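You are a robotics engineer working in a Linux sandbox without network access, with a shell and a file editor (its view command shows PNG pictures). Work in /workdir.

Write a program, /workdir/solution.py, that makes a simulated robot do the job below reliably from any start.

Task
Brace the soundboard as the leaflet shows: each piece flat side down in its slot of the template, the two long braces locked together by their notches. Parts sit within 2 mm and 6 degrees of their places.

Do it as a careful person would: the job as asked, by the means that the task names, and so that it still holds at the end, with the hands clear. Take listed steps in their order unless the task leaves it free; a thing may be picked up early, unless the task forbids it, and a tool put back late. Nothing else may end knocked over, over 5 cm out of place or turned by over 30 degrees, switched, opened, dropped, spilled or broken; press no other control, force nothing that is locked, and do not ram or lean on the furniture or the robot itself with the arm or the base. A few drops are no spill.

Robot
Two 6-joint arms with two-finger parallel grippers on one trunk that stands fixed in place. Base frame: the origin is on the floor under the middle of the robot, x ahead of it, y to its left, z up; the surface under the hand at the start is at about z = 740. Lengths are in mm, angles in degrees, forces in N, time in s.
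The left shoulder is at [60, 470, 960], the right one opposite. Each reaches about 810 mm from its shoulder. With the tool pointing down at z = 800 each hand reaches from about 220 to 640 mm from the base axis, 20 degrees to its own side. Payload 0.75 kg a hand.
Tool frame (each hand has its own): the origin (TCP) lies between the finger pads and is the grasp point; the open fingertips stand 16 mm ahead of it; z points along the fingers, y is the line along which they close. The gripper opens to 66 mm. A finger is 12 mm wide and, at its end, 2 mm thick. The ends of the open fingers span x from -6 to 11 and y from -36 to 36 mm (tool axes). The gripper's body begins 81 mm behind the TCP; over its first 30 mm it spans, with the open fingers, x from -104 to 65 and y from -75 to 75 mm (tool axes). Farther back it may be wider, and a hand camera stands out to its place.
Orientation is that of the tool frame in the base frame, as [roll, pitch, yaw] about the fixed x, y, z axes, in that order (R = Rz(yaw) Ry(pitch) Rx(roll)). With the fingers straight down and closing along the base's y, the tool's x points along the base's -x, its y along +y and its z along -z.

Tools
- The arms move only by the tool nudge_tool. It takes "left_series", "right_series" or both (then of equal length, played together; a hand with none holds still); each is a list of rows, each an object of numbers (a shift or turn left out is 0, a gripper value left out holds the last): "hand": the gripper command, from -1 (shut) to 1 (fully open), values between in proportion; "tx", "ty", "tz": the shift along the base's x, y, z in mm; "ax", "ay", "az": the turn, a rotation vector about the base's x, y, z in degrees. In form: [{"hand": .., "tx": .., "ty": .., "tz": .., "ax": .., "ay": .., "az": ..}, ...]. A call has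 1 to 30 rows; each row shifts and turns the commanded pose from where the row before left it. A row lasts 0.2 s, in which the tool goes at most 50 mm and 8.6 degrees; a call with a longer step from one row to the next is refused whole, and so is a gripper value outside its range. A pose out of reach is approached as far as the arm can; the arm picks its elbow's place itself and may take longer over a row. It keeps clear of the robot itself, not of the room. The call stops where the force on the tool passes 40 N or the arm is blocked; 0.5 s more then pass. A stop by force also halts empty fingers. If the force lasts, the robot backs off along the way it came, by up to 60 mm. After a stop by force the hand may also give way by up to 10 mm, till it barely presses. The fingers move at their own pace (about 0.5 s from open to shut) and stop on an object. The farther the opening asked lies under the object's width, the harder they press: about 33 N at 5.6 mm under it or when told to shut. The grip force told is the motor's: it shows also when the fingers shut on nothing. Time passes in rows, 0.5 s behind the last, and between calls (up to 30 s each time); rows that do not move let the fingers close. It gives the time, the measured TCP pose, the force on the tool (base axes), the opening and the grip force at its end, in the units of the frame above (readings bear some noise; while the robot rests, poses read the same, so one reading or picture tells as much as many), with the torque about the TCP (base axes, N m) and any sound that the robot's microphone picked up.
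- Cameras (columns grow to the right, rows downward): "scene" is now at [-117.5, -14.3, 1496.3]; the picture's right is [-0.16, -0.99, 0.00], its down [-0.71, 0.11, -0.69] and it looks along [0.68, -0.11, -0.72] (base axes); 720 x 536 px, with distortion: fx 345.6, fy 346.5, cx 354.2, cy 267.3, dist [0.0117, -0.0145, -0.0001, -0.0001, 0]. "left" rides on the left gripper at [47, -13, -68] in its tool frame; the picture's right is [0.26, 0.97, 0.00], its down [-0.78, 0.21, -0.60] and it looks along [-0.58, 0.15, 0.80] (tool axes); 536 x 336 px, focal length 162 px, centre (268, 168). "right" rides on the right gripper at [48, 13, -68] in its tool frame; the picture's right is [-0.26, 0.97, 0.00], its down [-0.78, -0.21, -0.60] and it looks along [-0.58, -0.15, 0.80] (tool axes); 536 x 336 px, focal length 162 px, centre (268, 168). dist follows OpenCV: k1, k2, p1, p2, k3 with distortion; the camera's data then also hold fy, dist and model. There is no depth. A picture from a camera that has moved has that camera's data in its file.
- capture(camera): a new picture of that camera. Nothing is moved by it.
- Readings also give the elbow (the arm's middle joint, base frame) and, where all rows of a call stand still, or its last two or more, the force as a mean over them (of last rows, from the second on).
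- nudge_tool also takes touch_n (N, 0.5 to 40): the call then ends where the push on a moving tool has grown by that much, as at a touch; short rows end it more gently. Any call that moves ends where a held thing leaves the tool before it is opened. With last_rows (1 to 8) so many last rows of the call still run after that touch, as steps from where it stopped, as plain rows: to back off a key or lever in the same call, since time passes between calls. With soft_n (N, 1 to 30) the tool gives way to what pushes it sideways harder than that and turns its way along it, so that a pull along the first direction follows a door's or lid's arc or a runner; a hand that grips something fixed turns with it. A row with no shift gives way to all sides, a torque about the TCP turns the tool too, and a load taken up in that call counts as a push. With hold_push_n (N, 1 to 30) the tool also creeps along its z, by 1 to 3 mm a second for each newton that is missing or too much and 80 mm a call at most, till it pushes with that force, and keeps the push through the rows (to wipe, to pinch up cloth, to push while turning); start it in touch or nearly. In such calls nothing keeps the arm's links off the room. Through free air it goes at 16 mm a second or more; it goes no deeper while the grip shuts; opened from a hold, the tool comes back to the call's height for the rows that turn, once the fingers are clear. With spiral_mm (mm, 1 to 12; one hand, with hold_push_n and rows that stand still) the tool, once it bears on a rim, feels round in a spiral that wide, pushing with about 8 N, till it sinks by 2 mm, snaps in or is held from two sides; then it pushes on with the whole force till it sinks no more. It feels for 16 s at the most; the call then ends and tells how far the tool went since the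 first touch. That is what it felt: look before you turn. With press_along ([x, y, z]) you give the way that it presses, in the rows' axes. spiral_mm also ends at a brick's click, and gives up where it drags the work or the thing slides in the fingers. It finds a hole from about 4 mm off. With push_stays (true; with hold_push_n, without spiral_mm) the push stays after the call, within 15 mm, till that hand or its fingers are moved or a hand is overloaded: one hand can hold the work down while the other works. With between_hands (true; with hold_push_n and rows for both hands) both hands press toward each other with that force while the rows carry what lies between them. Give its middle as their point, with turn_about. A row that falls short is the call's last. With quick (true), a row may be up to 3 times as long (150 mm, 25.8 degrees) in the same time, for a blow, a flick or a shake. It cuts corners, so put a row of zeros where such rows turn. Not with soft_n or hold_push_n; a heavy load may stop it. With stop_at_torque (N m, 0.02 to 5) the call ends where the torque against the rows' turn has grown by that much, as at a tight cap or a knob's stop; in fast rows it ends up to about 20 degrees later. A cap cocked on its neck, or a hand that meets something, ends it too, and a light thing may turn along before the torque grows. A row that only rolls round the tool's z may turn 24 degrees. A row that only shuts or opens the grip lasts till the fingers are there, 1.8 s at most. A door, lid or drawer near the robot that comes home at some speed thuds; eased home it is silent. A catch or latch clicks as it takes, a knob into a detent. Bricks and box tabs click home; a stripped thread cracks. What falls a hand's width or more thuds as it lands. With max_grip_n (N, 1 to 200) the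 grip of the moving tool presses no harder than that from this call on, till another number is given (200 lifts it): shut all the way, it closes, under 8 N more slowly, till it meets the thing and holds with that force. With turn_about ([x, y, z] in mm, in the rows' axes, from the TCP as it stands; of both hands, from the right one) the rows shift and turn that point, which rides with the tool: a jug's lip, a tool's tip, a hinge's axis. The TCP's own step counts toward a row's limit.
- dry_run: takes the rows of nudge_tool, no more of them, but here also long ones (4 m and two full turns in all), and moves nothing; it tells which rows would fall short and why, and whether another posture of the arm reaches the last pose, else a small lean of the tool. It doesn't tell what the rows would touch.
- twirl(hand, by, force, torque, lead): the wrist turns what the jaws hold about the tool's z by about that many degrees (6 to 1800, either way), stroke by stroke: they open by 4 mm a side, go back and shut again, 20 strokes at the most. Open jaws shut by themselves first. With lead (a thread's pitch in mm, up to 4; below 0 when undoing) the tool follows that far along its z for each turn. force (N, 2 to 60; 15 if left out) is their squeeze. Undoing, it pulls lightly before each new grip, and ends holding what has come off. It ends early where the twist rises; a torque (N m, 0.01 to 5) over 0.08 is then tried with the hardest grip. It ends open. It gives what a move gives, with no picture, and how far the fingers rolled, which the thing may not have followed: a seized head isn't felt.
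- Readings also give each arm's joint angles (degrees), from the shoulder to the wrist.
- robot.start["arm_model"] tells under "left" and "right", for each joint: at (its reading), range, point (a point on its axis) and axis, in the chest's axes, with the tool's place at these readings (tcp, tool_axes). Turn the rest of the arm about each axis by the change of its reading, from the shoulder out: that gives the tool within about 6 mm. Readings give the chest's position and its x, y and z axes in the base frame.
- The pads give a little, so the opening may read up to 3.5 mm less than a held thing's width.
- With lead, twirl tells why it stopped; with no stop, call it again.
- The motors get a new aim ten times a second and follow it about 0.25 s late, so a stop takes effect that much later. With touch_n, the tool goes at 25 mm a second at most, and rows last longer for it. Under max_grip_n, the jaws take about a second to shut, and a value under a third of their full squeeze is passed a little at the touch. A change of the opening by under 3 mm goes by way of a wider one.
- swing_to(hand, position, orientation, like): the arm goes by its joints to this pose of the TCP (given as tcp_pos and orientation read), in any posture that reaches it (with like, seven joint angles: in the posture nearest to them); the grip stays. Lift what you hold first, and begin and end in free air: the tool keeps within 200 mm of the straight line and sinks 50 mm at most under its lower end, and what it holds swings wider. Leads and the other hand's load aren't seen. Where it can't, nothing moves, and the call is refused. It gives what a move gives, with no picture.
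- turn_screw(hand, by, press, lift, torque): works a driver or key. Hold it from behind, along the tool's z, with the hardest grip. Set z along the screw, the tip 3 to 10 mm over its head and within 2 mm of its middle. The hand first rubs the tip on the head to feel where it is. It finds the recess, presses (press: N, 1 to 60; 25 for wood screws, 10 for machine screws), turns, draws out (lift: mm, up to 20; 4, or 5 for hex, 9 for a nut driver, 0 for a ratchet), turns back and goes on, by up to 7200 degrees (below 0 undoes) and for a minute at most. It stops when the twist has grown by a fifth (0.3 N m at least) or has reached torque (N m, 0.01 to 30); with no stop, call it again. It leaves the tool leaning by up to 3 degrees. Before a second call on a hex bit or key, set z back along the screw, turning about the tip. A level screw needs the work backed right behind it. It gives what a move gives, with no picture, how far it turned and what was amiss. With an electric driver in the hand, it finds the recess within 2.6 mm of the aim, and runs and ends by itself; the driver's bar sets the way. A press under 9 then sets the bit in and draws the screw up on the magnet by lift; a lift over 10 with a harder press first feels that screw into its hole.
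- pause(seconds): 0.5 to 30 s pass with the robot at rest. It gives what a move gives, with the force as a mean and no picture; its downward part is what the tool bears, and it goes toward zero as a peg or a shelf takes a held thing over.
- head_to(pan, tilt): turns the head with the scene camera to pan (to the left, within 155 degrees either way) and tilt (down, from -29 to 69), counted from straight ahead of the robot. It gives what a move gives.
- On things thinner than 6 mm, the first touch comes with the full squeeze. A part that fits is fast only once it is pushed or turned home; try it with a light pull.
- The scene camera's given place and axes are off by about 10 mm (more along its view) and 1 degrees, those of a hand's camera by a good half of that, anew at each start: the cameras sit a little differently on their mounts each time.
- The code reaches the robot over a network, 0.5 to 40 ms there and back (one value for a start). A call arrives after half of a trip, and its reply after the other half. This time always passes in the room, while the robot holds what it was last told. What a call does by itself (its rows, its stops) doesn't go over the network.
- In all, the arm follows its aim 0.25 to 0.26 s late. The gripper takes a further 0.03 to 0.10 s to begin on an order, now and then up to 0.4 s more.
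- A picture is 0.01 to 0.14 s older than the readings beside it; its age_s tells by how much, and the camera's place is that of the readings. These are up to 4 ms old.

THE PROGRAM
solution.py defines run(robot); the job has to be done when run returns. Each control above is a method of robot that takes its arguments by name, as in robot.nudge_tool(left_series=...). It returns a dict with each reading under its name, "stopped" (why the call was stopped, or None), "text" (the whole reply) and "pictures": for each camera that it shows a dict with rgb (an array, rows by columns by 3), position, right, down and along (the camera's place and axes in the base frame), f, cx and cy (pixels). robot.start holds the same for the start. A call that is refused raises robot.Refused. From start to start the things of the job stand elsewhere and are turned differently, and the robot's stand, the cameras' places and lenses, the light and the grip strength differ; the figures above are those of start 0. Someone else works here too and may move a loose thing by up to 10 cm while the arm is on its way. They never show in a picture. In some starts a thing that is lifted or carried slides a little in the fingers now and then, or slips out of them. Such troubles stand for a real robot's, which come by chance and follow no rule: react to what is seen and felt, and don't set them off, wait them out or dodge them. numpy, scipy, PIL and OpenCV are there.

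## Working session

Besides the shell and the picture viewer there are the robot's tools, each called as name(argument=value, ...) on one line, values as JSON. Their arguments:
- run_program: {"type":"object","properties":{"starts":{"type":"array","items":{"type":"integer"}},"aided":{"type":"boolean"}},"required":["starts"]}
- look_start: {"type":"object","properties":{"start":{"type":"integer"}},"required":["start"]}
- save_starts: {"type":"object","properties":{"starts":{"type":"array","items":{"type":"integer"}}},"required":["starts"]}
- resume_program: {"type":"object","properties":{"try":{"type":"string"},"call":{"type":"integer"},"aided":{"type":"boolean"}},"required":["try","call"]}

Start 0 reads:
clock: 0.0
left_tcp_pos: [352.1, 8.4, 1008.4]
left_orientation: [179.0, -0.8, 179.5]
left_contact_force: [-1.4, 0.9, -0.1]
left_ft_torque: [-0.03, 0.0, 0.0]
left_opening: 66.2
left_grasp_force: 0.1
left_joint angles: [57.6, 50.2, 0.0, 20.1, 0.2, 111.1, 57.2]
left_elbow: [204.6, 240.5, 1106.2]
right_tcp_pos: [404.5, -365.8, 1073.8]
right_orientation: [-179.6, -1.0, -179.9]
right_contact_force: [-1.2, -0.2, 0.0]
right_ft_torque: [-0.03, 0.02, -0.01]
right_opening: 65.9
right_grasp_force: 0.0
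right_joint angles: [16.9, 0.9, 0.0, 86.3, -0.1, 93.9, 16.7]
right_elbow: [119.6, -453.8, 1255.0]
chest position: [-0.1, 0.2, 960.0]
chest axes: [[1.0, -0.0002, 0.0], [0.0002, 1.0, 0.0], [0.0, 0.0, 1.0]]
head pan, tilt: [-9.1, 46.3]
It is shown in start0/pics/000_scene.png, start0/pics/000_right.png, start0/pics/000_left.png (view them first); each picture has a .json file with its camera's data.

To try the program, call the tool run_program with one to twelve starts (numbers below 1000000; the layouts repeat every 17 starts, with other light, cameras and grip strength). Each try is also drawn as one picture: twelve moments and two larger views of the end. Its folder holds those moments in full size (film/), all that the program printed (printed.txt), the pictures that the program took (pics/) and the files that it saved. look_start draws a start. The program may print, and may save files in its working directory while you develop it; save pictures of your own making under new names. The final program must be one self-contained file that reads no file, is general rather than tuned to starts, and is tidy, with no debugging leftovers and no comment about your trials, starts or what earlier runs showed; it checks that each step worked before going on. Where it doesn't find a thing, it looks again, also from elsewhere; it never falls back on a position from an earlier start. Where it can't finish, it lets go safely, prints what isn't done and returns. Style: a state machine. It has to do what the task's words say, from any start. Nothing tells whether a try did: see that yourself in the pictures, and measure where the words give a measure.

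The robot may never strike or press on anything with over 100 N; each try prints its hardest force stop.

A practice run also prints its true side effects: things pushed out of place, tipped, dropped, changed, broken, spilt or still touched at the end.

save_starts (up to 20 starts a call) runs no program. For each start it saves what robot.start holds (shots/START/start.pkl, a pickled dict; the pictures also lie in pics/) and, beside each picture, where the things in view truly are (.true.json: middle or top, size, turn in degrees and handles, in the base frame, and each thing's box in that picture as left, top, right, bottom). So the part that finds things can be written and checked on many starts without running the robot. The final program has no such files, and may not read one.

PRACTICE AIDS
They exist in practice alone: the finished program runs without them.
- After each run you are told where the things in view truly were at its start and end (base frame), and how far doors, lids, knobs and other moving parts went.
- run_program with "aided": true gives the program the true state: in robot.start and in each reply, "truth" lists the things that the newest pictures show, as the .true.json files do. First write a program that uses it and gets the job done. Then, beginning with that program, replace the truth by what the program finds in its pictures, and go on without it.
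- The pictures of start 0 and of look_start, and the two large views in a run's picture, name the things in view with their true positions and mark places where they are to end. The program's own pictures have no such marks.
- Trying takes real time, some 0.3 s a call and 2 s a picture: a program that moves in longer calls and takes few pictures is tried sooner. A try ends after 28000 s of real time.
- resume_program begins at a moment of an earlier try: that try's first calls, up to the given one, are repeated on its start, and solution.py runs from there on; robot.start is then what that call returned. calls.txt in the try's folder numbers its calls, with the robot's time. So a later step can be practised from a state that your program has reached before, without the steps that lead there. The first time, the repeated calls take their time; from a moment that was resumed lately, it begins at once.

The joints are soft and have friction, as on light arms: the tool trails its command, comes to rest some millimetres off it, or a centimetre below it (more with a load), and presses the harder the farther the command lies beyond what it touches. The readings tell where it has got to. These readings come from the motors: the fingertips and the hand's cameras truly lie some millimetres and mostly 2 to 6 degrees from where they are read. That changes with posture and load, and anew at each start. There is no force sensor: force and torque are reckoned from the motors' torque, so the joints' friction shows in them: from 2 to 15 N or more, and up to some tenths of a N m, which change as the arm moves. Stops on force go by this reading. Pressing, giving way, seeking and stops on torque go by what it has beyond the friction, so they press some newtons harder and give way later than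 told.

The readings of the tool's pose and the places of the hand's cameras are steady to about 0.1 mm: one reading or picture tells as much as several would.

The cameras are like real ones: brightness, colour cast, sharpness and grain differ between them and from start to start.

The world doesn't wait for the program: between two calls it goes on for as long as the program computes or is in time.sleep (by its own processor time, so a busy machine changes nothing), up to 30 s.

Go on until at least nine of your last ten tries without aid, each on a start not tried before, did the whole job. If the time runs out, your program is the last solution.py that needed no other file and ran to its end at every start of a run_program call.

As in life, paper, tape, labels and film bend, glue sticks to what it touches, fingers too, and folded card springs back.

```bash
cd /workdir; ls -laR . | head -50; cat start0/pics/*.json
```

```text
.:
total 16
drwxr-xr-x  4 agent agent 4096 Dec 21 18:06 .
drwxr-xr-x 22 root  root  4096 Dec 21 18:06 ..
drwxr-xr-x  2 agent agent 4096 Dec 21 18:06 pics
drwxr-xr-x  3 agent agent 4096 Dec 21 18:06 start0

./pics:
total 8
drwxr-xr-x 2 agent agent 4096 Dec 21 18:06 .
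drwxr-xr-x 4 agent agent 4096 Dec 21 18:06 ..

./start0:
total 12
drwxr-xr-x 3 agent agent 4096 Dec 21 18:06 .
drwxr-xr-x 4 agent agent 4096 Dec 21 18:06 ..
drwxr-xr-x 2 agent agent 4096 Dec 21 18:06 pics

./start0/pics:
total 944
drwxr-xr-x 2 agent agent   4096 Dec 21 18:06 .
drwxr-xr-x 3 agent agent   4096 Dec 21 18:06 ..
-rw-r--r-- 1 agent agent    195 Jan  1  1970 000_left.json
-rw-r--r-- 1 agent agent 255410 Jan  1  1970 000_left.png
-rw-r--r-- 1 agent agent    198 Jan  1  1970 000_right.json
-rw-r--r-- 1 agent agent 240723 Jan  1  1970 000_right.png
-rw-r--r-- 1 agent agent    278 Jan  1  1970 000_scene.json
-rw-r--r-- 1 agent agent 442438 Jan  1  1970 000_scene.png
{"position": [303.5, -5.5, 1077.1], "right": [-0.2487, 0.9684, 0.0208], "down": [0.7867, 0.1896, 0.5876], "along": [0.5651, 0.1624, -0.8089], "f": 161.8, "cx": 268.0, "cy": 168.0, "age_s": 0.052}{"position": [358.4, -352.7, 1141.4], "right": [0.2528, 0.9675, -0.0121], "down": [0.788, -0.1986, 0.5828], "along": [0.5614, -0.1569, -0.8125], "f": 161.8, "cx": 268.0, "cy": 168.0, "age_s": 0.029}{"position": [-117.5, -14.3, 1496.3], "right": [-0.1587, -0.9873, 0.0], "down": [-0.7135, 0.1147, -0.6912], "along": [0.6825, -0.1097, -0.7226], "f": 345.6, "cx": 354.2, "cy": 267.3, "fy": 346.5, "dist": [0.0117, -0.0145, -0.0001, -0.0001, 0], "model": "radial", "age_s": 0.025}
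```

View /workdir/start0/pics/000_scene.png

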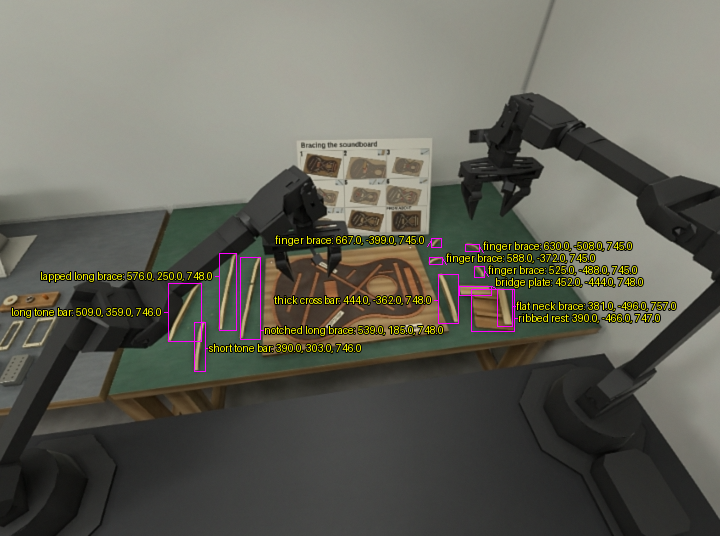

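View /workdir/start0/pics/000_left.png

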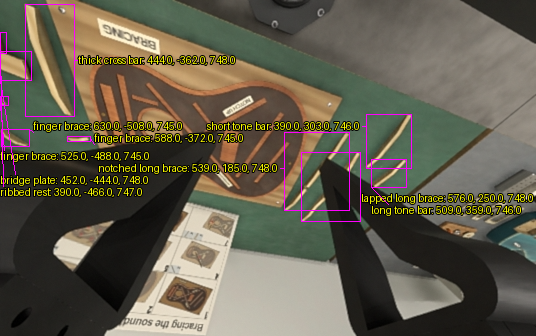

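View /workdir/start0/pics/000_right.png

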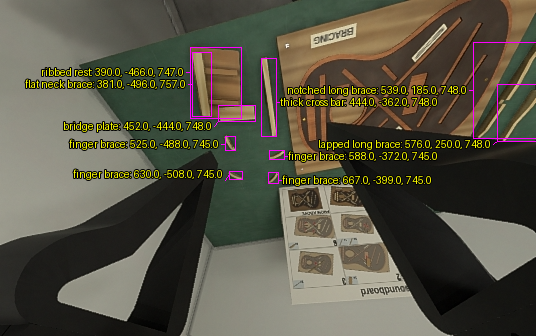

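save_starts(starts=[0,1,2,3,4,5,6,7,8,9,10,11,12,13,14,15,16])

```text
shots/0: start.pkl, pics/000_scene.true.json, pics/000_right.true.json, pics/000_left.true.json
shots/1: start.pkl, pics/000_scene.true.json, pics/000_right.true.json, pics/000_left.true.json
shots/2: start.pkl, pics/000_scene.true.json, pics/000_right.true.json, pics/000_left.true.json
shots/3: start.pkl, pics/000_scene.true.json, pics/000_right.true.json, pics/000_left.true.json
shots/4: start.pkl, pics/000_scene.true.json, pics/000_right.true.json, pics/000_left.true.json
shots/5: start.pkl, pics/000_scene.true.json, pics/000_right.true.json, pics/000_left.true.json
shots/6: start.pkl, pics/000_scene.true.json, pics/000_right.true.json, pics/000_left.true.json
shots/7: start.pkl, pics/000_scene.true.json, pics/000_right.true.json, pics/000_left.true.json
shots/8: start.pkl, pics/000_scene.true.json, pics/000_right.true.json, pics/000_left.true.json
shots/9: start.pkl, pics/000_scene.true.json, pics/000_right.true.json, pics/000_left.true.json
shots/10: start.pkl, pics/000_scene.true.json, pics/000_right.true.json, pics/000_left.true.json
shots/11: start.pkl, pics/000_scene.true.json, pics/000_right.true.json, pics/000_left.true.json
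shots/12: start.pkl, pics/000_scene.true.json, pics/000_right.true.json, pics/000_left.true.json
shots/13: start.pkl, pics/000_scene.true.json, pics/000_right.true.json, pics/000_left.true.json
shots/14: start.pkl, pics/000_scene.true.json, pics/000_right.true.json, pics/000_left.true.json
shots/15: start.pkl, pics/000_scene.true.json, pics/000_right.true.json, pics/000_left.true.json
shots/16: start.pkl, pics/000_scene.true.json, pics/000_right.true.json, pics/000_left.true.json
```

look_start(start=1)

```text
clock: 0.0
left_tcp_pos: [286.7, -21.3, 948.7]
left_orientation: [178.8, -0.6, 179.6]
left_contact_force: [0.0, 0.1, -0.1]
left_ft_torque: [-0.02, 0.0, -0.03]
left_opening: 66.4
left_grasp_force: 0.1
left_joint angles: [65.2, 42.3, 0.0, 46.4, 0.1, 92.7, 64.8]
left_elbow: [162.5, 244.4, 1144.7]
right_tcp_pos: [369.0, -396.0, 1033.9]
right_orientation: [-179.6, -1.1, -179.9]
right_contact_force: [0.4, 0.0, 0.6]
right_ft_torque: [0.01, 0.0, -0.02]
right_opening: 66.2
right_grasp_force: 0.0
right_joint angles: [13.5, -6.8, 0.0, 102.8, -0.1, 85.2, 13.5]
right_elbow: [81.1, -465.7, 1263.0]
chest position: [0.0, 0.1, 960.0]
chest axes: [[1.0, 0.0, 0.0], [0.0, 1.0, 0.0], [0.0, 0.0, 1.0]]
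head pan, tilt: [-1.5, 48.7]
pictures: runs/002_start1/pics/000_scene.png, runs/002_start1/pics/000_right.png, runs/002_start1/pics/000_left.png
```

```bash
nproc; free -g; python3 -V; python3 -c "import cv2, scipy, numpy; print(cv2.__version__, scipy.__version__, numpy.__version__)"; pip list 2>/dev/null | head -50
```

```text
2
               total        used        free      shared  buff/cache   available
Mem:               3           0           3           0           0           3
Swap:              0           0           0
Python 3.13.15
4.12.0 1.16.1 2.3.5
```

```bash
cd /workdir; ls -R shots/0 runs; cat shots/0/pics/000_scene.true.json; echo; python3 -c "
import pickle
d=pickle.load(open('shots/0/start.pkl','rb'))
for k,v in d.items():
    if k=='pictures':
        for c,p in v.items(): print(c,{a:(b.shape if hasattr(b,'shape') else b) for a,b in p.items()})
    else: print(k,':',v)
"
```

```text
runs:
002_start1

runs/002_start1:
pics

runs/002_start1/pics:
000_left.json
000_left.png
000_right.json
000_right.png
000_scene.json
000_scene.png

shots/0:
pics
start.pkl

shots/0/pics:
000_left.json
000_left.png
000_left.true.json
000_right.json
000_right.png
000_right.true.json
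000_scene.json
000_scene.png
000_scene.true.json
{"time_s": 0.0, "things": [{"name": "notched long brace", "centre": [539.0, 185.0, 748.0], "size": [292.0, 8.0, 16.0], "yaw": -7.0, "tilt": 0, "foot_top_z": [740.0, 756.0], "box": [240, 257, 260, 339]}, {"name": "lapped long brace", "centre": [576.0, 250.0, 748.0], "size": [292.0, 8.0, 16.0], "yaw": 177.0, "tilt": 0, "foot_top_z": [740.0, 756.0], "box": [219, 253, 236, 330]}, {"name": "thick cross bar", "centre": [444.0, -362.0, 748.0], "size": [170.0, 11.0, 17.0], "yaw": -4.0, "tilt": 0, "foot_top_z": [740.0, 757.0], "box": [438, 274, 458, 323]}, {"name": "long tone bar", "centre": [509.0, 359.0, 746.0], "size": [196.0, 8.0, 13.0], "yaw": -13.0, "tilt": 0, "foot_top_z": [740.0, 753.0], "box": [168, 283, 201, 341]}, {"name": "short tone bar", "centre": [390.0, 303.0, 746.0], "size": [140.0, 8.0, 13.0], "yaw": 2.0, "tilt": 0, "foot_top_z": [740.0, 753.0], "box": [194, 322, 205, 371]}, {"name": "finger brace", "centre": [667.0, -399.0, 745.0], "size": [44.0, 7.0, 11.0], "yaw": 130.0, "tilt": 0, "foot_top_z": [740.0, 751.0], "box": [431, 238, 441, 247]}, {"name": "finger brace", "centre": [588.0, -372.0, 745.0], "size": [44.0, 7.0, 11.0], "yaw": -75.0, "tilt": 0, "foot_top_z": [740.0, 751.0], "box": [429, 257, 442, 264]}, {"name": "finger brace", "centre": [525.0, -488.0, 745.0], "size": [44.0, 7.0, 11.0], "yaw": -170.0, "tilt": 0, "foot_top_z": [740.0, 751.0], "box": [474, 266, 484, 277]}, {"name": "finger brace", "centre": [630.0, -508.0, 745.0], "size": [44.0, 7.0, 11.0], "yaw": 44.0, "tilt": 0, "foot_top_z": [740.0, 751.0], "box": [465, 244, 479, 251]}, {"name": "bridge plate", "centre": [452.0, -444.0, 748.0], "size": [84.0, 32.0, 4.0], "yaw": -99.0, "tilt": 0, "foot_top_z": [746.0, 751.0], "box": [459, 286, 491, 295]},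 {"name": "flat neck brace", "centre": [381.0, -496.0, 757.0], "size": [120.0, 18.0, 6.0], "yaw": -16.0, "tilt": 0, "foot_top_z": [754.0, 760.0], "box": [497, 289, 512, 326]}, {"name": "ribbed rest", "centre": [390.0, -466.0, 747.0], "size": [96.0, 136.0, 14.0], "yaw": -106.0, "tilt": 0, "foot_top_z": [740.0, 754.0], "box": [471, 289, 514, 331]}]}
stopped : None
text : clock: 0.0
left_tcp_pos: [352.1, 8.4, 1008.4]
left_orientation: [179.0, -0.8, 179.5]
left_contact_force: [-1.4, 0.9, -0.1]
left_ft_torque: [-0.03, 0.0, 0.0]
left_opening: 66.2
left_grasp_force: 0.1
left_joint angles: [57.6, 50.2, 0.0, 20.1, 0.2, 111.1, 57.2]
left_elbow: [204.6, 240.5, 1106.2]
right_tcp_pos: [404.5, -365.8, 1073.8]
right_orientation: [-179.6, -1.0, -179.9]
right_contact_force: [-1.2, -0.2, 0.0]
right_ft_torque: [-0.03, 0.02, -0.01]
right_opening: 65.9
right_grasp_force: 0.0
right_joint angles: [16.9, 0.9, 0.0, 86.3, -0.1, 93.9, 16.7]
right_elbow: [119.6, -453.8, 1255.0]
chest position: [-0.1, 0.2, 960.0]
chest axes: [[1.0, -0.0002, 0.0], [0.0002, 1.0, 0.0], [0.0, 0.0, 1.0]]
head pan, tilt: [-9.1, 46.3]
clock : 0.0
left_tcp_pos : [352.1, 8.4, 1008.4]
left_orientation : [179.0, -0.8, 179.5]
left_contact_force : [-1.4, 0.9, -0.1]
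left_ft_torque : [-0.03, 0.0, 0.0]
left_opening : 66.2
left_grasp_force : 0.1
left_joint angles : [57.6, 50.2, 0.0, 20.1, 0.2, 111.1, 57.2]
left_elbow : [204.6, 240.5, 1106.2]
right_tcp_pos : [404.5, -365.8, 1073.8]
right_orientation : [-179.6, -1.0, -179.9]
right_contact_force : [-1.2, -0.2, 0.0]
right_ft_torque : [-0.03, 0.02, -0.01]
right_opening : 65.9
right_grasp_force : 0.0
right_joint angles : [16.9, 0.9, 0.0, 86.3, -0.1, 93.9, 16.7]
right_elbow : [119.6, -453.8, 1255.0]
chest position : [-0.1, 0.2, 960.0]
chest axes : [[1.0, -0.0002, 0.0], [0.0002, 1.0, 0.0], [0.0, 0.0, 1.0]]
head pan, tilt : [-9.1, 46.3]
scene {'position': (3,), 'right': (3,), 'down': (3,), 'along': (3,), 'f': 345.6, 'cx': 354.2, 'cy': 267.3, 'fy': 346.5, 'dist': (5,), 'model': 'radial', 'age_s': 0.025, 'rgb': (536, 720, 3)}
right {'position': (3,), 'right': (3,), 'down': (3,), 'along': (3,), 'f': 161.8, 'cx': 268.0, 'cy': 168.0, 'age_s': 0.029, 'rgb': (336, 536, 3)}
left {'position': (3,), 'right': (3,), 'down': (3,), 'along': (3,), 'f': 161.8, 'cx': 268.0, 'cy': 168.0, 'age_s': 0.052, 'rgb': (336, 536, 3)}
arm_model : {'left': {'at': [57.6, 50.16, 0.0, 20.06, 0.2, 111.1, 57.17], 'range': [[-175.0, 175.0], [-104.0, 70.0], [0.0, 0.0], [2.0, 178.0], [-175.0, 175.0], [-105.0, 126.0], [-175.0, 175.0]], 'point': [[60.0, 470.0, -48.1], [60.0, 470.0, 0.0], [60.0, 470.0, 0.0], [203.9, 243.3, 146.5], [304.7, 84.4, 214.1], [355.2, 4.9, 248.0], [353.6, 6.8, 143.2]], 'axis': [[0.0, 0.0, -1.0], [0.8443, 0.5359, 0.0], [0.0, 0.0, 0.0], [0.8443, 0.5359, 0.0], [-0.5043, 0.7945, -0.3383], [0.8449, 0.5349, -0.0033], [0.0151, -0.0178, 0.9997]], 'slides': [False, False, False, False, False, False, False], 'tcp': [352.2, 8.5, 48.3], 'tool_axes': [[-0.9999, 0.0078, 0.0145], [0.0081, 0.9998, 0.0176], [-0.0143, 0.0178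, -0.9997]]}, 'right': {'at': [16.86, 0.92, 0.0, 86.29, -0.08, 93.95, 16.68], 'range': [[-175.0, 175.0], [-104.0, 70.0], [0.0, 0.0], [2.0, 178.0], [-175.0, 175.0], [-105.0, 126.0], [-175.0, 175.0]], 'point': [[60.0, -470.0, -48.0], [60.0, -470.0, 0.0], [60.0, -470.0, 0.0], [121.6, -451.3, 299.0], [312.7, -393.4, 308.8], [408.3, -364.4, 313.6], [406.4, -365.2, 208.9]], 'axis': [[0.0, 0.0, 1.0], [-0.2901, 0.957, 0.0], [0.0, 0.0, 0.0], [-0.2901, 0.957, 0.0], [0.9559, 0.2897, 0.0487], [-0.29, 0.957, -0.0014], [-0.0189, -0.0072, -0.9998]], 'slides': [False, False, False, False, False, False, False], 'tcp': [404.6, -365.9, 113.9], 'tool_axes': [[-0.9998, -0.0022, 0.0181], [-0.0023, 1.0, -0.0072], [-0.0181, -0.0072, -0.9998]]}}
```

View /workdir/runs/002_start1/pics/000_scene.png

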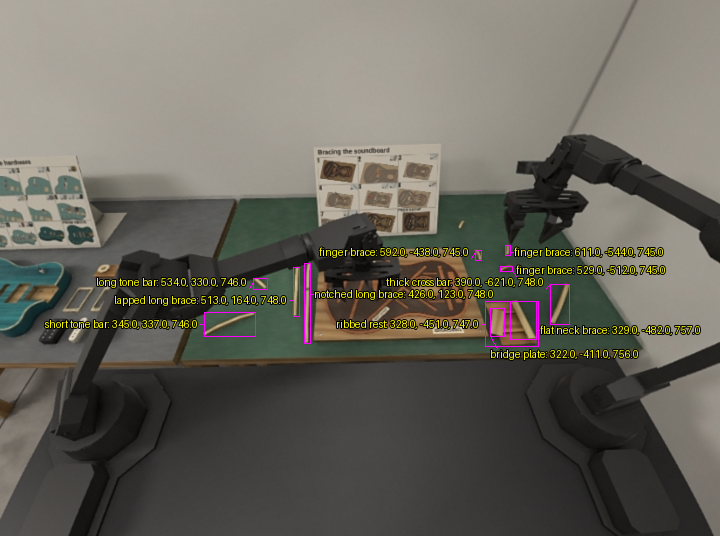

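```bash
cd /workdir; mkdir -p tmp; cat > tmp/sheet.py <<'E'
import pickle, cv2, numpy as np, json
ims=[]
for s in range(17):
    d=pickle.load(open(f'shots/{s}/start.pkl','rb'))
    im=d['pictures']['scene']['rgb'][110:400,120:660,::-1].copy()
    im=cv2.resize(im,None,fx=1.5,fy=1.5,interpolation=cv2.INTER_CUBIC)
    cv2.putText(im,str(s),(5,30),0,1,(0,0,255),2)
    ims.append(im)
ims.append(ims[0]*0)
for k in range(3):
    cv2.imwrite(f'tmp/sheet{k}.png',np.vstack([np.hstack(ims[k*6+2*r:k*6+2*r+2]) for r in range(3)]))
for s in range(17):
    T={}
    for c in ['scene','left','right']:
        for t in json.load(open(f'shots/{s}/pics/000_{c}.true.json'))['things']:
            T[(t['name'],tuple(t['centre']))]=t
    d=pickle.load(open(f'shots/{s}/start.pkl','rb'))
    print('---',s,d['left_tcp_pos'],d['right_tcp_pos'],d['head pan, tilt'],d['pictures']['scene']['position'], d['pictures']['left']['f'])
    for k in sorted(T):
        t=T[k]; print('   ',t['name'],t['centre'],t['size'],t['yaw'],t['tilt'],t['foot_top_z'], {a:b for a,b in t.items() if a not in('name','centre','size','yaw','tilt','foot_top_z','box')} or '')
E
python3 tmp/sheet.py
```

```text
--- 0 [352.1, 8.4, 1008.4] [404.5, -365.8, 1073.8] [-9.1, 46.3] [-117.5  -14.3 1496.3] 161.8
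    bridge plate [452.0, -444.0, 748.0] [84.0, 32.0, 4.0] -99.0 0 [746.0, 751.0] 
    finger brace [525.0, -488.0, 745.0] [44.0, 7.0, 11.0] -170.0 0 [740.0, 751.0] 
    finger brace [588.0, -372.0, 745.0] [44.0, 7.0, 11.0] -75.0 0 [740.0, 751.0] 
    finger brace [630.0, -508.0, 745.0] [44.0, 7.0, 11.0] 44.0 0 [740.0, 751.0] 
    finger brace [667.0, -399.0, 745.0] [44.0, 7.0, 11.0] 130.0 0 [740.0, 751.0] 
    flat neck brace [381.0, -496.0, 757.0] [120.0, 18.0, 6.0] -16.0 0 [754.0, 760.0] 
    lapped long brace [576.0, 250.0, 748.0] [292.0, 8.0, 16.0] 177.0 0 [740.0, 756.0] 
    long tone bar [509.0, 359.0, 746.0] [196.0, 8.0, 13.0] -13.0 0 [740.0, 753.0] 
    notched long brace [539.0, 185.0, 748.0] [292.0, 8.0, 16.0] -7.0 0 [740.0, 756.0] 
    ribbed rest [390.0, -466.0, 747.0] [96.0, 136.0, 14.0] -106.0 0 [740.0, 754.0] 
    short tone bar [390.0, 303.0, 746.0] [140.0, 8.0, 13.0] 2.0 0 [740.0, 753.0] 
    thick cross bar [444.0, -362.0, 748.0] [170.0, 11.0, 17.0] -4.0 0 [740.0, 757.0] 
--- 1 [286.7, -21.3, 948.7] [369.0, -396.0, 1033.9] [-1.5, 48.7] [-118.9   -2.3 1492.7] 161.8
    bridge plate [322.0, -411.0, 756.0] [84.0, 32.0, 4.0] -23.0 0 [754.0, 759.0] 
    finger brace [529.0, -512.0, 745.0] [44.0, 7.0, 11.0] -72.0 0 [740.0, 751.0] 
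    finger brace [592.0, -438.0, 745.0] [44.0, 7.0, 11.0] 4.0 0 [740.0, 751.0] 
    finger brace [611.0, -544.0, 745.0] [44.0, 7.0, 11.0] 158.0 0 [740.0, 751.0] 
    finger brace [749.0, -422.0, 745.0] [44.0, 7.0, 11.0] -34.0 0 [740.0, 751.0] 
    flat neck brace [329.0, -482.0, 757.0] [120.0, 18.0, 6.0] 2.0 0 [754.0, 760.0] 
    lapped long brace [513.0, 164.0, 748.0] [292.0, 8.0, 16.0] 3.0 0 [740.0, 756.0] 
    long tone bar [534.0, 330.0, 746.0] [196.0, 8.0, 13.0] 49.0 0 [740.0, 753.0] 
    notched long brace [426.0, 123.0, 748.0] [292.0, 8.0, 16.0] 3.0 0 [740.0, 756.0] 
    ribbed rest [328.0, -451.0, 747.0] [96.0, 136.0, 14.0] -88.0 0 [740.0, 754.0] 
    short tone bar [345.0, 337.0, 746.0] [140.0, 8.0, 13.0] -63.0 0 [740.0, 753.0] 
    thick cross bar [390.0, -621.0, 748.0] [170.0, 11.0, 17.0] 141.0 0 [740.0, 757.0] 
--- 2 [352.4, 18.6, 1023.0] [376.1, -374.8, 984.9] [-6.6, 57.2] [-129.5   -8.9 1480.3] 161.8
    bridge plate [438.0, -409.0, 748.0] [84.0, 32.0, 4.0] -81.0 0 [746.0, 751.0] 
    finger brace [509.0, -369.0, 745.0] [44.0, 7.0, 11.0] -10.0 0 [740.0, 751.0] 
    finger brace [519.0, -423.0, 745.0] [44.0, 7.0, 11.0] -106.0 0 [740.0, 751.0] 
    finger brace [629.0, -470.0, 745.0] [44.0, 7.0, 11.0] 146.0 0 [740.0, 751.0] 
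    finger brace [771.0, -408.0, 745.0] [44.0, 7.0, 11.0] -67.0 0 [740.0, 751.0] 
    flat neck brace [412.0, -504.0, 757.0] [120.0, 18.0, 6.0] 24.0 0 [754.0, 760.0] 
    lapped long brace [486.0, 221.0, 748.0] [292.0, 8.0, 16.0] 5.0 0 [740.0, 756.0] 
    long tone bar [495.0, 273.0, 746.0] [196.0, 8.0, 13.0] 2.0 0 [740.0, 753.0] 
    notched long brace [490.0, 172.0, 748.0] [292.0, 8.0, 16.0] 2.0 0 [740.0, 756.0] 
    ribbed rest [399.0, -476.0, 747.0] [96.0, 136.0, 14.0] -66.0 0 [740.0, 754.0] 
    short tone bar [419.0, 396.0, 746.0] [140.0, 8.0, 13.0] 91.0 0 [740.0, 753.0] 
    thick cross bar [420.0, -615.0, 748.0] [170.0, 11.0, 17.0] 164.0 0 [740.0, 757.0] 
--- 3 [351.2, 33.4, 1022.7] [431.5, -397.4, 1056.5] [-8.2, 58.3] [-131.4  -11.  1478.7] 161.8
    bridge plate [560.0, -474.0, 742.0] [84.0, 32.0, 4.0] 179.0 0 [740.0, 744.0] 
    finger brace [604.0, -556.0, 745.0] [44.0, 7.0, 11.0] 166.0 0 [740.0, 751.0] 
    finger brace [651.0, -389.0, 745.0] [44.0, 7.0, 11.0] 147.0 0 [740.0, 751.0] 
    finger brace [653.0, -480.0, 745.0] [44.0, 7.0, 11.0] -135.0 0 [740.0, 751.0] 
    finger brace [709.0, -324.0, 745.0] [44.0, 7.0, 11.0] 76.0 0 [740.0, 751.0] 
    flat neck brace [396.0, -493.0, 757.0] [120.0, 18.0, 6.0] 11.0 0 [754.0, 760.0] 
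    lapped long brace [500.0, 228.0, 748.0] [292.0, 8.0, 16.0] 178.0 0 [740.0, 756.0] 
    long tone bar [536.0, 292.0, 746.0] [196.0, 8.0, 13.0] 2.0 0 [740.0, 753.0] 
    notched long brace [508.0, 188.0, 748.0] [292.0, 8.0, 16.0] 4.0 0 [740.0, 756.0] 
    ribbed rest [391.0, -463.0, 747.0] [96.0, 136.0, 14.0] -79.0 0 [740.0, 754.0] 
    short tone bar [392.0, 405.0, 746.0] [140.0, 8.0, 13.0] 147.0 0 [740.0, 753.0] 
    thick cross bar [467.0, -369.0, 748.0] [170.0, 11.0, 17.0] 9.0 0 [740.0, 757.0] 
--- 4 [351.7, 31.2, 1018.7] [401.5, -416.8, 1029.5] [-4.1, 50.3] [-120.8   -6.1 1490.2] 161.8
    bridge plate [568.0, -465.0, 742.0] [84.0, 32.0, 4.0] -23.0 0 [740.0, 744.0] 
    finger brace [575.0, -411.0, 745.0] [44.0, 7.0, 11.0] 140.0 0 [740.0, 751.0] 
    finger brace [610.0, -357.0, 745.0] [44.0, 7.0, 11.0] 12.0 0 [740.0, 751.0] 
    finger brace [657.0, -503.0, 745.0] [44.0, 7.0, 11.0] 92.0 0 [740.0, 751.0] 
    finger brace [692.0, -364.0, 745.0] [44.0, 7.0, 11.0] -109.0 0 [740.0, 751.0] 
    flat neck brace [388.0, -491.0, 757.0] [120.0, 18.0, 6.0] -7.0 0 [754.0, 760.0] 
    lapped long brace [514.0, 234.0, 748.0] [292.0, 8.0, 16.0] 1.0 0 [740.0, 756.0] 
    long tone bar [628.0, 369.0, 746.0] [196.0, 8.0, 13.0] 136.0 0 [740.0, 753.0] 
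    notched long brace [504.0, 181.0, 748.0] [292.0, 8.0, 16.0] -5.0 0 [740.0, 756.0] 
    ribbed rest [391.0, -460.0, 747.0] [96.0, 136.0, 14.0] -97.0 0 [740.0, 754.0] 
    short tone bar [391.0, 385.0, 746.0] [140.0, 8.0, 13.0] -146.0 0 [740.0, 753.0] 
    thick cross bar [449.0, -372.0, 748.0] [170.0, 11.0, 17.0] 6.0 0 [740.0, 757.0] 
--- 5 [289.2, -2.6, 1042.7] [351.9, -298.0, 1070.8] [-9.6, 52.3] [-124.1  -14.  1487.1] 161.8
    bridge plate [403.0, -433.0, 756.0] [84.0, 32.0, 4.0] 155.0 0 [754.0, 759.0] 
    finger brace [574.0, -389.0, 745.0] [44.0, 7.0, 11.0] 18.0 0 [740.0, 751.0] 
    finger brace [608.0, -508.0, 745.0] [44.0, 7.0, 11.0] -159.0 0 [740.0, 751.0] 
    finger brace [614.0, -463.0, 745.0] [44.0, 7.0, 11.0] -41.0 0 [740.0, 751.0] 
    finger brace [703.0, -408.0, 745.0] [44.0, 7.0, 11.0] 131.0 0 [740.0, 751.0] 
    flat neck brace [423.0, -498.0, 757.0] [120.0, 18.0, 6.0] 8.0 0 [754.0, 760.0] 
    lapped long brace [490.0, 228.0, 748.0] [292.0, 8.0, 16.0] 0.0 0 [740.0, 756.0] 
    long tone bar [532.0, 262.0, 746.0] [196.0, 8.0, 13.0] -4.0 0 [740.0, 753.0] 
    notched long brace [538.0, 194.0, 748.0] [292.0, 8.0, 16.0] -4.0 0 [740.0, 756.0] 
    ribbed rest [419.0, -468.0, 747.0] [96.0, 136.0, 14.0] -82.0 0 [740.0, 754.0] 
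    short tone bar [699.0, 346.0, 746.0] [140.0, 8.0, 13.0] -76.0 0 [740.0, 753.0] 
    thick cross bar [392.0, -363.0, 748.0] [170.0, 11.0, 17.0] -173.0 0 [740.0, 757.0] 
--- 6 [341.3, 88.6, 992.7] [348.1, -299.9, 977.2] [-7.9, 45.9] [-116.8  -12.5 1497. ] 161.8
    bridge plate [537.0, -356.0, 752.0] [84.0, 32.0, 4.0] 36.0 12 [740.0, 763.0] 
    finger brace [569.0, -278.0, 745.0] [44.0, 7.0, 11.0] -14.0 0 [740.0, 751.0] 
    finger brace [624.0, -366.0, 745.0] [44.0, 7.0, 11.0] 164.0 0 [740.0, 751.0] 
    finger brace [628.0, -489.0, 745.0] [44.0, 7.0, 11.0] 74.0 0 [740.0, 751.0] 
    finger brace [689.0, -294.0, 745.0] [44.0, 7.0, 11.0] 125.0 0 [740.0, 751.0] 
    flat neck brace [492.0, -434.0, 757.0] [120.0, 18.0, 6.0] 9.0 0 [754.0, 760.0] 
    lapped long brace [524.0, 330.0, 748.0] [292.0, 8.0, 16.0] 0.0 0 [740.0, 756.0] 
    long tone bar [520.0, 372.0, 746.0] [196.0, 8.0, 13.0] 1.0 0 [740.0, 753.0] 
    notched long brace [523.0, 285.0, 748.0] [292.0, 8.0, 16.0] 1.0 0 [740.0, 756.0] 
    ribbed rest [487.0, -404.0, 747.0] [96.0, 136.0, 14.0] -81.0 0 [740.0, 754.0] 
    short tone bar [542.0, 450.0, 746.0] [140.0, 8.0, 13.0] -51.0 0 [740.0, 753.0] 
    thick cross bar [382.0, -467.0, 748.0] [170.0, 11.0, 17.0] 87.0 0 [740.0, 757.0] 
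--- 7 [287.3, -10.8, 948.9] [335.9, -430.8, 1014.9] [-15.6, 54.6] [-128.7  -21.9 1483.9] 161.8
    bridge plate [320.0, -417.0, 753.0] [84.0, 32.0, 4.0] -104.0 18 [745.0, 761.0] 
    finger brace [376.0, -599.0, 745.0] [44.0, 7.0, 11.0] -158.0 0 [740.0, 751.0] 
    finger brace [480.0, -518.0, 745.0] [44.0, 7.0, 11.0] 175.0 0 [740.0, 751.0] 
    finger brace [542.0, -357.0, 745.0] [44.0, 7.0, 11.0] -25.0 0 [740.0, 751.0] 
    finger brace [574.0, -433.0, 745.0] [44.0, 7.0, 11.0] 17.0 0 [740.0, 751.0] 
    flat neck brace [335.0, -502.0, 757.0] [120.0, 18.0, 6.0] -29.0 0 [754.0, 760.0] 
    lapped long brace [440.0, 228.0, 748.0] [292.0, 8.0, 16.0] 0.0 0 [740.0, 756.0] 
    long tone bar [442.0, 266.0, 746.0] [196.0, 8.0, 13.0] 6.0 0 [740.0, 753.0] 
    notched long brace [473.0, 201.0, 748.0] [292.0, 8.0, 16.0] -1.0 0 [740.0, 756.0] 
    ribbed rest [350.0, -475.0, 747.0] [96.0, 136.0, 14.0] -119.0 0 [740.0, 754.0] 
    short tone bar [394.0, 322.0, 746.0] [140.0, 8.0, 13.0] -12.0 0 [740.0, 753.0] 
    thick cross bar [391.0, -399.0, 748.0] [170.0, 11.0, 17.0] -29.0 0 [740.0, 757.0] 
--- 8 [334.1, 114.4, 1001.3] [349.6, -229.4, 1080.0] [4.3, 55.7] [-127.3    6.1 1482.4] 161.8
    bridge plate [608.0, -382.0, 742.0] [84.0, 32.0, 4.0] 105.0 0 [740.0, 744.0] 
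    finger brace [566.0, -482.0, 745.0] [44.0, 7.0, 11.0] 136.0 0 [740.0, 751.0] 
    finger brace [611.0, -297.0, 745.0] [44.0, 7.0, 11.0] 2.0 0 [740.0, 751.0] 
    finger brace [687.0, -253.0, 745.0] [44.0, 7.0, 11.0] 26.0 0 [740.0, 751.0] 
    finger brace [759.0, -315.0, 745.0] [44.0, 7.0, 11.0] 32.0 0 [740.0, 751.0] 
    flat neck brace [457.0, -377.0, 757.0] [120.0, 18.0, 6.0] 4.0 0 [754.0, 760.0] 
    lapped long brace [588.0, 314.0, 748.0] [292.0, 8.0, 16.0] -2.0 0 [740.0, 756.0] 
    long tone bar [470.0, 473.0, 746.0] [196.0, 8.0, 13.0] -1.0 0 [740.0, 753.0] 
    notched long brace [619.0, 263.0, 748.0] [292.0, 8.0, 16.0] 173.0 0 [740.0, 756.0] 
    ribbed rest [455.0, -346.0, 747.0] [96.0, 136.0, 14.0] -86.0 0 [740.0, 754.0] 
    short tone bar [672.0, 417.0, 746.0] [140.0, 8.0, 13.0] -142.0 0 [740.0, 753.0] 
    thick cross bar [511.0, -251.0, 748.0] [170.0, 11.0, 17.0] 2.0 0 [740.0, 757.0] 
--- 9 [351.0, 25.9, 983.2] [379.0, -309.4, 1065.3] [6.3, 48.3] [-118.9    9.8 1493.2] 161.8
    bridge plate [449.0, -366.0, 754.0] [84.0, 32.0, 4.0] -128.0 14 [746.0, 762.0] 
    finger brace [514.0, -444.0, 745.0] [44.0, 7.0, 11.0] -11.0 0 [740.0, 751.0] 
    finger brace [576.0, -367.0, 745.0] [44.0, 7.0, 11.0] 41.0 0 [740.0, 751.0] 
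    finger brace [629.0, -320.0, 745.0] [44.0, 7.0, 11.0] -132.0 0 [740.0, 751.0] 
    finger brace [653.0, -403.0, 745.0] [44.0, 7.0, 11.0] -37.0 0 [740.0, 751.0] 
    flat neck brace [381.0, -436.0, 757.0] [120.0, 18.0, 6.0] -9.0 0 [754.0, 760.0] 
    lapped long brace [486.0, 271.0, 748.0] [292.0, 8.0, 16.0] 0.0 0 [740.0, 756.0] 
    long tone bar [420.0, 317.0, 746.0] [196.0, 8.0, 13.0] 167.0 0 [740.0, 753.0] 
    notched long brace [493.0, 232.0, 748.0] [292.0, 8.0, 16.0] -3.0 0 [740.0, 756.0] 
    ribbed rest [386.0, -405.0, 747.0] [96.0, 136.0, 14.0] -99.0 0 [740.0, 754.0] 
    short tone bar [625.0, 397.0, 746.0] [140.0, 8.0, 13.0] 39.0 0 [740.0, 753.0] 
    thick cross bar [399.0, -320.0, 748.0] [170.0, 11.0, 17.0] -9.0 0 [740.0, 757.0] 
--- 10 [288.1, 8.9, 1034.7] [313.0, -376.6, 1055.3] [-7.3, 52.4] [-123.7  -10.6 1487.1] 161.8
    bridge plate [409.0, -372.0, 753.0] [84.0, 32.0, 4.0] -35.0 47 [740.0, 766.0] 
    finger brace [541.0, -386.0, 745.0] [44.0, 7.0, 11.0] -47.0 0 [740.0, 751.0] 
    finger brace [546.0, -447.0, 745.0] [44.0, 7.0, 11.0] -35.0 0 [740.0, 751.0] 
    finger brace [615.0, -538.0, 745.0] [44.0, 7.0, 11.0] 49.0 0 [740.0, 751.0] 
    finger brace [654.0, -378.0, 745.0] [44.0, 7.0, 11.0] -149.0 0 [740.0, 751.0] 
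    flat neck brace [401.0, -460.0, 757.0] [120.0, 18.0, 6.0] -30.0 0 [754.0, 760.0] 
    lapped long brace [527.0, 231.0, 748.0] [292.0, 8.0, 16.0] 3.0 0 [740.0, 756.0] 
    long tone bar [466.0, 269.0, 746.0] [196.0, 8.0, 13.0] 0.0 0 [740.0, 753.0] 
    notched long brace [491.0, 174.0, 748.0] [292.0, 8.0, 16.0] 2.0 0 [740.0, 756.0] 
    ribbed rest [417.0, -433.0, 747.0] [96.0, 136.0, 14.0] -120.0 0 [740.0, 754.0] 
    short tone bar [522.0, 344.0, 746.0] [140.0, 8.0, 13.0] -155.0 0 [740.0, 753.0] 
    thick cross bar [563.0, -606.0, 748.0] [170.0, 11.0, 17.0] -4.0 0 [740.0, 757.0] 
--- 11 [287.9, -11.5, 989.4] [383.5, -435.3, 1055.0] [-8.4, 43.2] [-114.3  -13.7 1501.2] 161.8
    bridge plate [551.0, -452.0, 748.0] [84.0, 32.0, 4.0] -89.0 0 [746.0, 751.0] 
    finger brace [628.0, -426.0, 745.0] [44.0, 7.0, 11.0] 169.0 0 [740.0, 751.0] 
    finger brace [653.0, -581.0, 745.0] [44.0, 7.0, 11.0] 12.0 0 [740.0, 751.0] 
    finger brace [686.0, -389.0, 745.0] [44.0, 7.0, 11.0] -2.0 0 [740.0, 751.0] 
    finger brace [735.0, -463.0, 745.0] [44.0, 7.0, 11.0] 45.0 0 [740.0, 751.0] 
    flat neck brace [477.0, -519.0, 757.0] [120.0, 18.0, 6.0] -8.0 0 [754.0, 760.0] 
    lapped long brace [546.0, 223.0, 748.0] [292.0, 8.0, 16.0] 3.0 0 [740.0, 756.0] 
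    long tone bar [556.0, 261.0, 746.0] [196.0, 8.0, 13.0] 1.0 0 [740.0, 753.0] 
    notched long brace [530.0, 184.0, 748.0] [292.0, 8.0, 16.0] -3.0 0 [740.0, 756.0] 
    ribbed rest [481.0, -488.0, 747.0] [96.0, 136.0, 14.0] -98.0 0 [740.0, 754.0] 
    short tone bar [541.0, 383.0, 746.0] [140.0, 8.0, 13.0] 45.0 0 [740.0, 753.0] 
    thick cross bar [517.0, -380.0, 748.0] [170.0, 11.0, 17.0] 6.0 0 [740.0, 757.0] 
--- 12 [346.4, 64.9, 995.1] [457.0, -317.3, 989.7] [-0.1, 54.8] [-1.2590e+02 -1.0000e-01  1.4835e+03] 161.8
    bridge plate [543.0, -315.0, 752.0] [84.0, 32.0, 4.0] 41.0 14 [740.0, 765.0] 
    finger brace [541.0, -459.0, 745.0] [44.0, 7.0, 11.0] 30.0 0 [740.0, 751.0] 
    finger brace [664.0, -326.0, 745.0] [44.0, 7.0, 11.0] 78.0 0 [740.0, 751.0] 
    finger brace [722.0, -285.0, 745.0] [44.0, 7.0, 11.0] 121.0 0 [740.0, 751.0] 
    finger brace [742.0, -443.0, 745.0] [44.0, 7.0, 11.0] -156.0 0 [740.0, 751.0] 
    flat neck brace [494.0, -378.0, 757.0] [120.0, 18.0, 6.0] 2.0 0 [754.0, 760.0] 
    lapped long brace [507.0, 321.0, 748.0] [292.0, 8.0, 16.0] -3.0 0 [740.0, 756.0] 
    long tone bar [649.0, 541.0, 746.0] [196.0, 8.0, 13.0] 8.0 0 [740.0, 753.0] 
    notched long brace [504.0, 269.0, 748.0] [292.0, 8.0, 16.0] -1.0 0 [740.0, 756.0] 
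    ribbed rest [493.0, -347.0, 747.0] [96.0, 136.0, 14.0] -88.0 0 [740.0, 754.0] 
    short tone bar [533.0, 444.0, 746.0] [140.0, 8.0, 13.0] 53.0 0 [740.0, 753.0] 
    thick cross bar [380.0, -392.0, 748.0] [170.0, 11.0, 17.0] -90.0 0 [740.0, 757.0] 
--- 13 [352.4, 20.2, 1003.2] [373.6, -412.0, 1007.3] [-2.3, 46.1] [-116.2   -3.6 1496.5] 161.8
    bridge plate [538.0, -402.0, 747.0] [84.0, 32.0, 4.0] -19.0 6 [740.0, 753.0] 
    finger brace [522.0, -473.0, 745.0] [44.0, 7.0, 11.0] -171.0 0 [740.0, 751.0] 
    finger brace [605.0, -487.0, 745.0] [44.0, 7.0, 11.0] 12.0 0 [740.0, 751.0] 
    finger brace [670.0, -398.0, 745.0] [44.0, 7.0, 11.0] -87.0 0 [740.0, 751.0] 
    finger brace [723.0, -303.0, 745.0] [44.0, 7.0, 11.0] 14.0 0 [740.0, 751.0] 
    flat neck brace [390.0, -503.0, 757.0] [120.0, 18.0, 6.0] 7.0 0 [754.0, 760.0] 
    lapped long brace [465.0, 217.0, 748.0] [292.0, 8.0, 16.0] 0.0 0 [740.0, 756.0] 
    long tone bar [534.0, 262.0, 746.0] [196.0, 8.0, 13.0] 11.0 0 [740.0, 753.0] 
    notched long brace [483.0, 180.0, 748.0] [292.0, 8.0, 16.0] -176.0 0 [740.0, 756.0] 
    ribbed rest [386.0, -473.0, 747.0] [96.0, 136.0, 14.0] -83.0 0 [740.0, 754.0] 
    short tone bar [394.0, 412.0, 746.0] [140.0, 8.0, 13.0] -87.0 0 [740.0, 753.0] 
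    thick cross bar [424.0, -371.0, 748.0] [170.0, 11.0, 17.0] -9.0 0 [740.0, 757.0] 
--- 14 [286.9, 33.0, 1061.2] [350.7, -226.8, 979.7] [-3.1, 44.4] [-114.6   -5.  1499.2] 161.8
    bridge plate [518.0, -369.0, 753.0] [84.0, 32.0, 4.0] 93.0 17 [746.0, 759.0] 
    finger brace [584.0, -381.0, 745.0] [44.0, 7.0, 11.0] 31.0 0 [740.0, 751.0] 
    finger brace [617.0, -340.0, 745.0] [44.0, 7.0, 11.0] -8.0 0 [740.0, 751.0] 
    finger brace [677.0, -377.0, 745.0] [44.0, 7.0, 11.0] -163.0 0 [740.0, 751.0] 
    finger brace [699.0, -312.0, 745.0] [44.0, 7.0, 11.0] 45.0 0 [740.0, 751.0] 
    flat neck brace [471.0, -438.0, 757.0] [120.0, 18.0, 6.0] 1.0 0 [754.0, 760.0] 
    lapped long brace [549.0, 280.0, 748.0] [292.0, 8.0, 16.0] -1.0 0 [740.0, 756.0] 
    long tone bar [538.0, 335.0, 746.0] [196.0, 8.0, 13.0] 2.0 0 [740.0, 753.0] 
    notched long brace [549.0, 242.0, 748.0] [292.0, 8.0, 16.0] 4.0 0 [740.0, 756.0] 
    ribbed rest [471.0, -407.0, 747.0] [96.0, 136.0, 14.0] -89.0 0 [740.0, 754.0] 
    short tone bar [548.0, 454.0, 746.0] [140.0, 8.0, 13.0] 38.0 0 [740.0, 753.0] 
    thick cross bar [469.0, -321.0, 748.0] [170.0, 11.0, 17.0] 1.0 0 [740.0, 757.0] 
--- 15 [342.0, 90.9, 1024.0] [345.1, -235.5, 1029.6] [-4.4, 41.7] [-112.2   -7.3 1503.8] 161.8
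    bridge plate [563.0, -363.0, 742.0] [84.0, 32.0, 4.0] 104.0 0 [740.0, 744.0] 
    finger brace [607.0, -502.0, 745.0] [44.0, 7.0, 11.0] 13.0 0 [740.0, 751.0] 
    finger brace [622.0, -425.0, 745.0] [44.0, 7.0, 11.0] -73.0 0 [740.0, 751.0] 
    finger brace [685.0, -379.0, 745.0] [44.0, 7.0, 11.0] -107.0 0 [740.0, 751.0] 
    flat neck brace [482.0, -427.0, 757.0] [120.0, 18.0, 6.0] 8.0 0 [754.0, 760.0] 
    lapped long brace [506.0, 292.0, 748.0] [292.0, 8.0, 16.0] 1.0 0 [740.0, 756.0] 
    long tone bar [597.0, 320.0, 746.0] [196.0, 8.0, 13.0] -2.0 0 [740.0, 753.0] 
    notched long brace [603.0, 242.0, 748.0] [292.0, 8.0, 16.0] -2.0 0 [740.0, 756.0] 
    ribbed rest [478.0, -397.0, 747.0] [96.0, 136.0, 14.0] -82.0 0 [740.0, 754.0] 
    short tone bar [545.0, 468.0, 746.0] [140.0, 8.0, 13.0] 165.0 0 [740.0, 753.0] 
    thick cross bar [465.0, -311.0, 748.0] [170.0, 11.0, 17.0] 0.0 0 [740.0, 757.0] 
--- 16 [288.1, -1.8, 1039.7] [324.6, -370.3, 1041.5] [-7.1, 52.2] [-123.5  -10.4 1487.2] 161.8
    bridge plate [453.0, -415.0, 756.0] [84.0, 32.0, 4.0] 137.0 0 [754.0, 759.0] 
    finger brace [558.0, -375.0, 745.0] [44.0, 7.0, 11.0] 171.0 0 [740.0, 751.0] 
    finger brace [582.0, -483.0, 745.0] [44.0, 7.0, 11.0] -23.0 0 [740.0, 751.0] 
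    finger brace [625.0, -417.0, 745.0] [44.0, 7.0, 11.0] 14.0 0 [740.0, 751.0] 
    finger brace [628.0, -488.0, 745.0] [44.0, 7.0, 11.0] -107.0 0 [740.0, 751.0] 
    flat neck brace [425.0, -485.0, 757.0] [120.0, 18.0, 6.0] 0.0 0 [754.0, 760.0] 
    lapped long brace [517.0, 233.0, 748.0] [292.0, 8.0, 16.0] 3.0 0 [740.0, 756.0] 
    long tone bar [466.0, 380.0, 746.0] [196.0, 8.0, 13.0] 165.0 0 [740.0, 753.0] 
    notched long brace [491.0, 186.0, 748.0] [292.0, 8.0, 16.0] 0.0 0 [740.0, 756.0] 
    ribbed rest [425.0, -454.0, 747.0] [96.0, 136.0, 14.0] -90.0 0 [740.0, 754.0] 
    short tone bar [581.0, 281.0, 746.0] [140.0, 8.0, 13.0] 3.0 0 [740.0, 753.0] 
    thick cross bar [407.0, -367.0, 748.0] [170.0, 11.0, 17.0] 0.0 0 [740.0, 757.0] 
```

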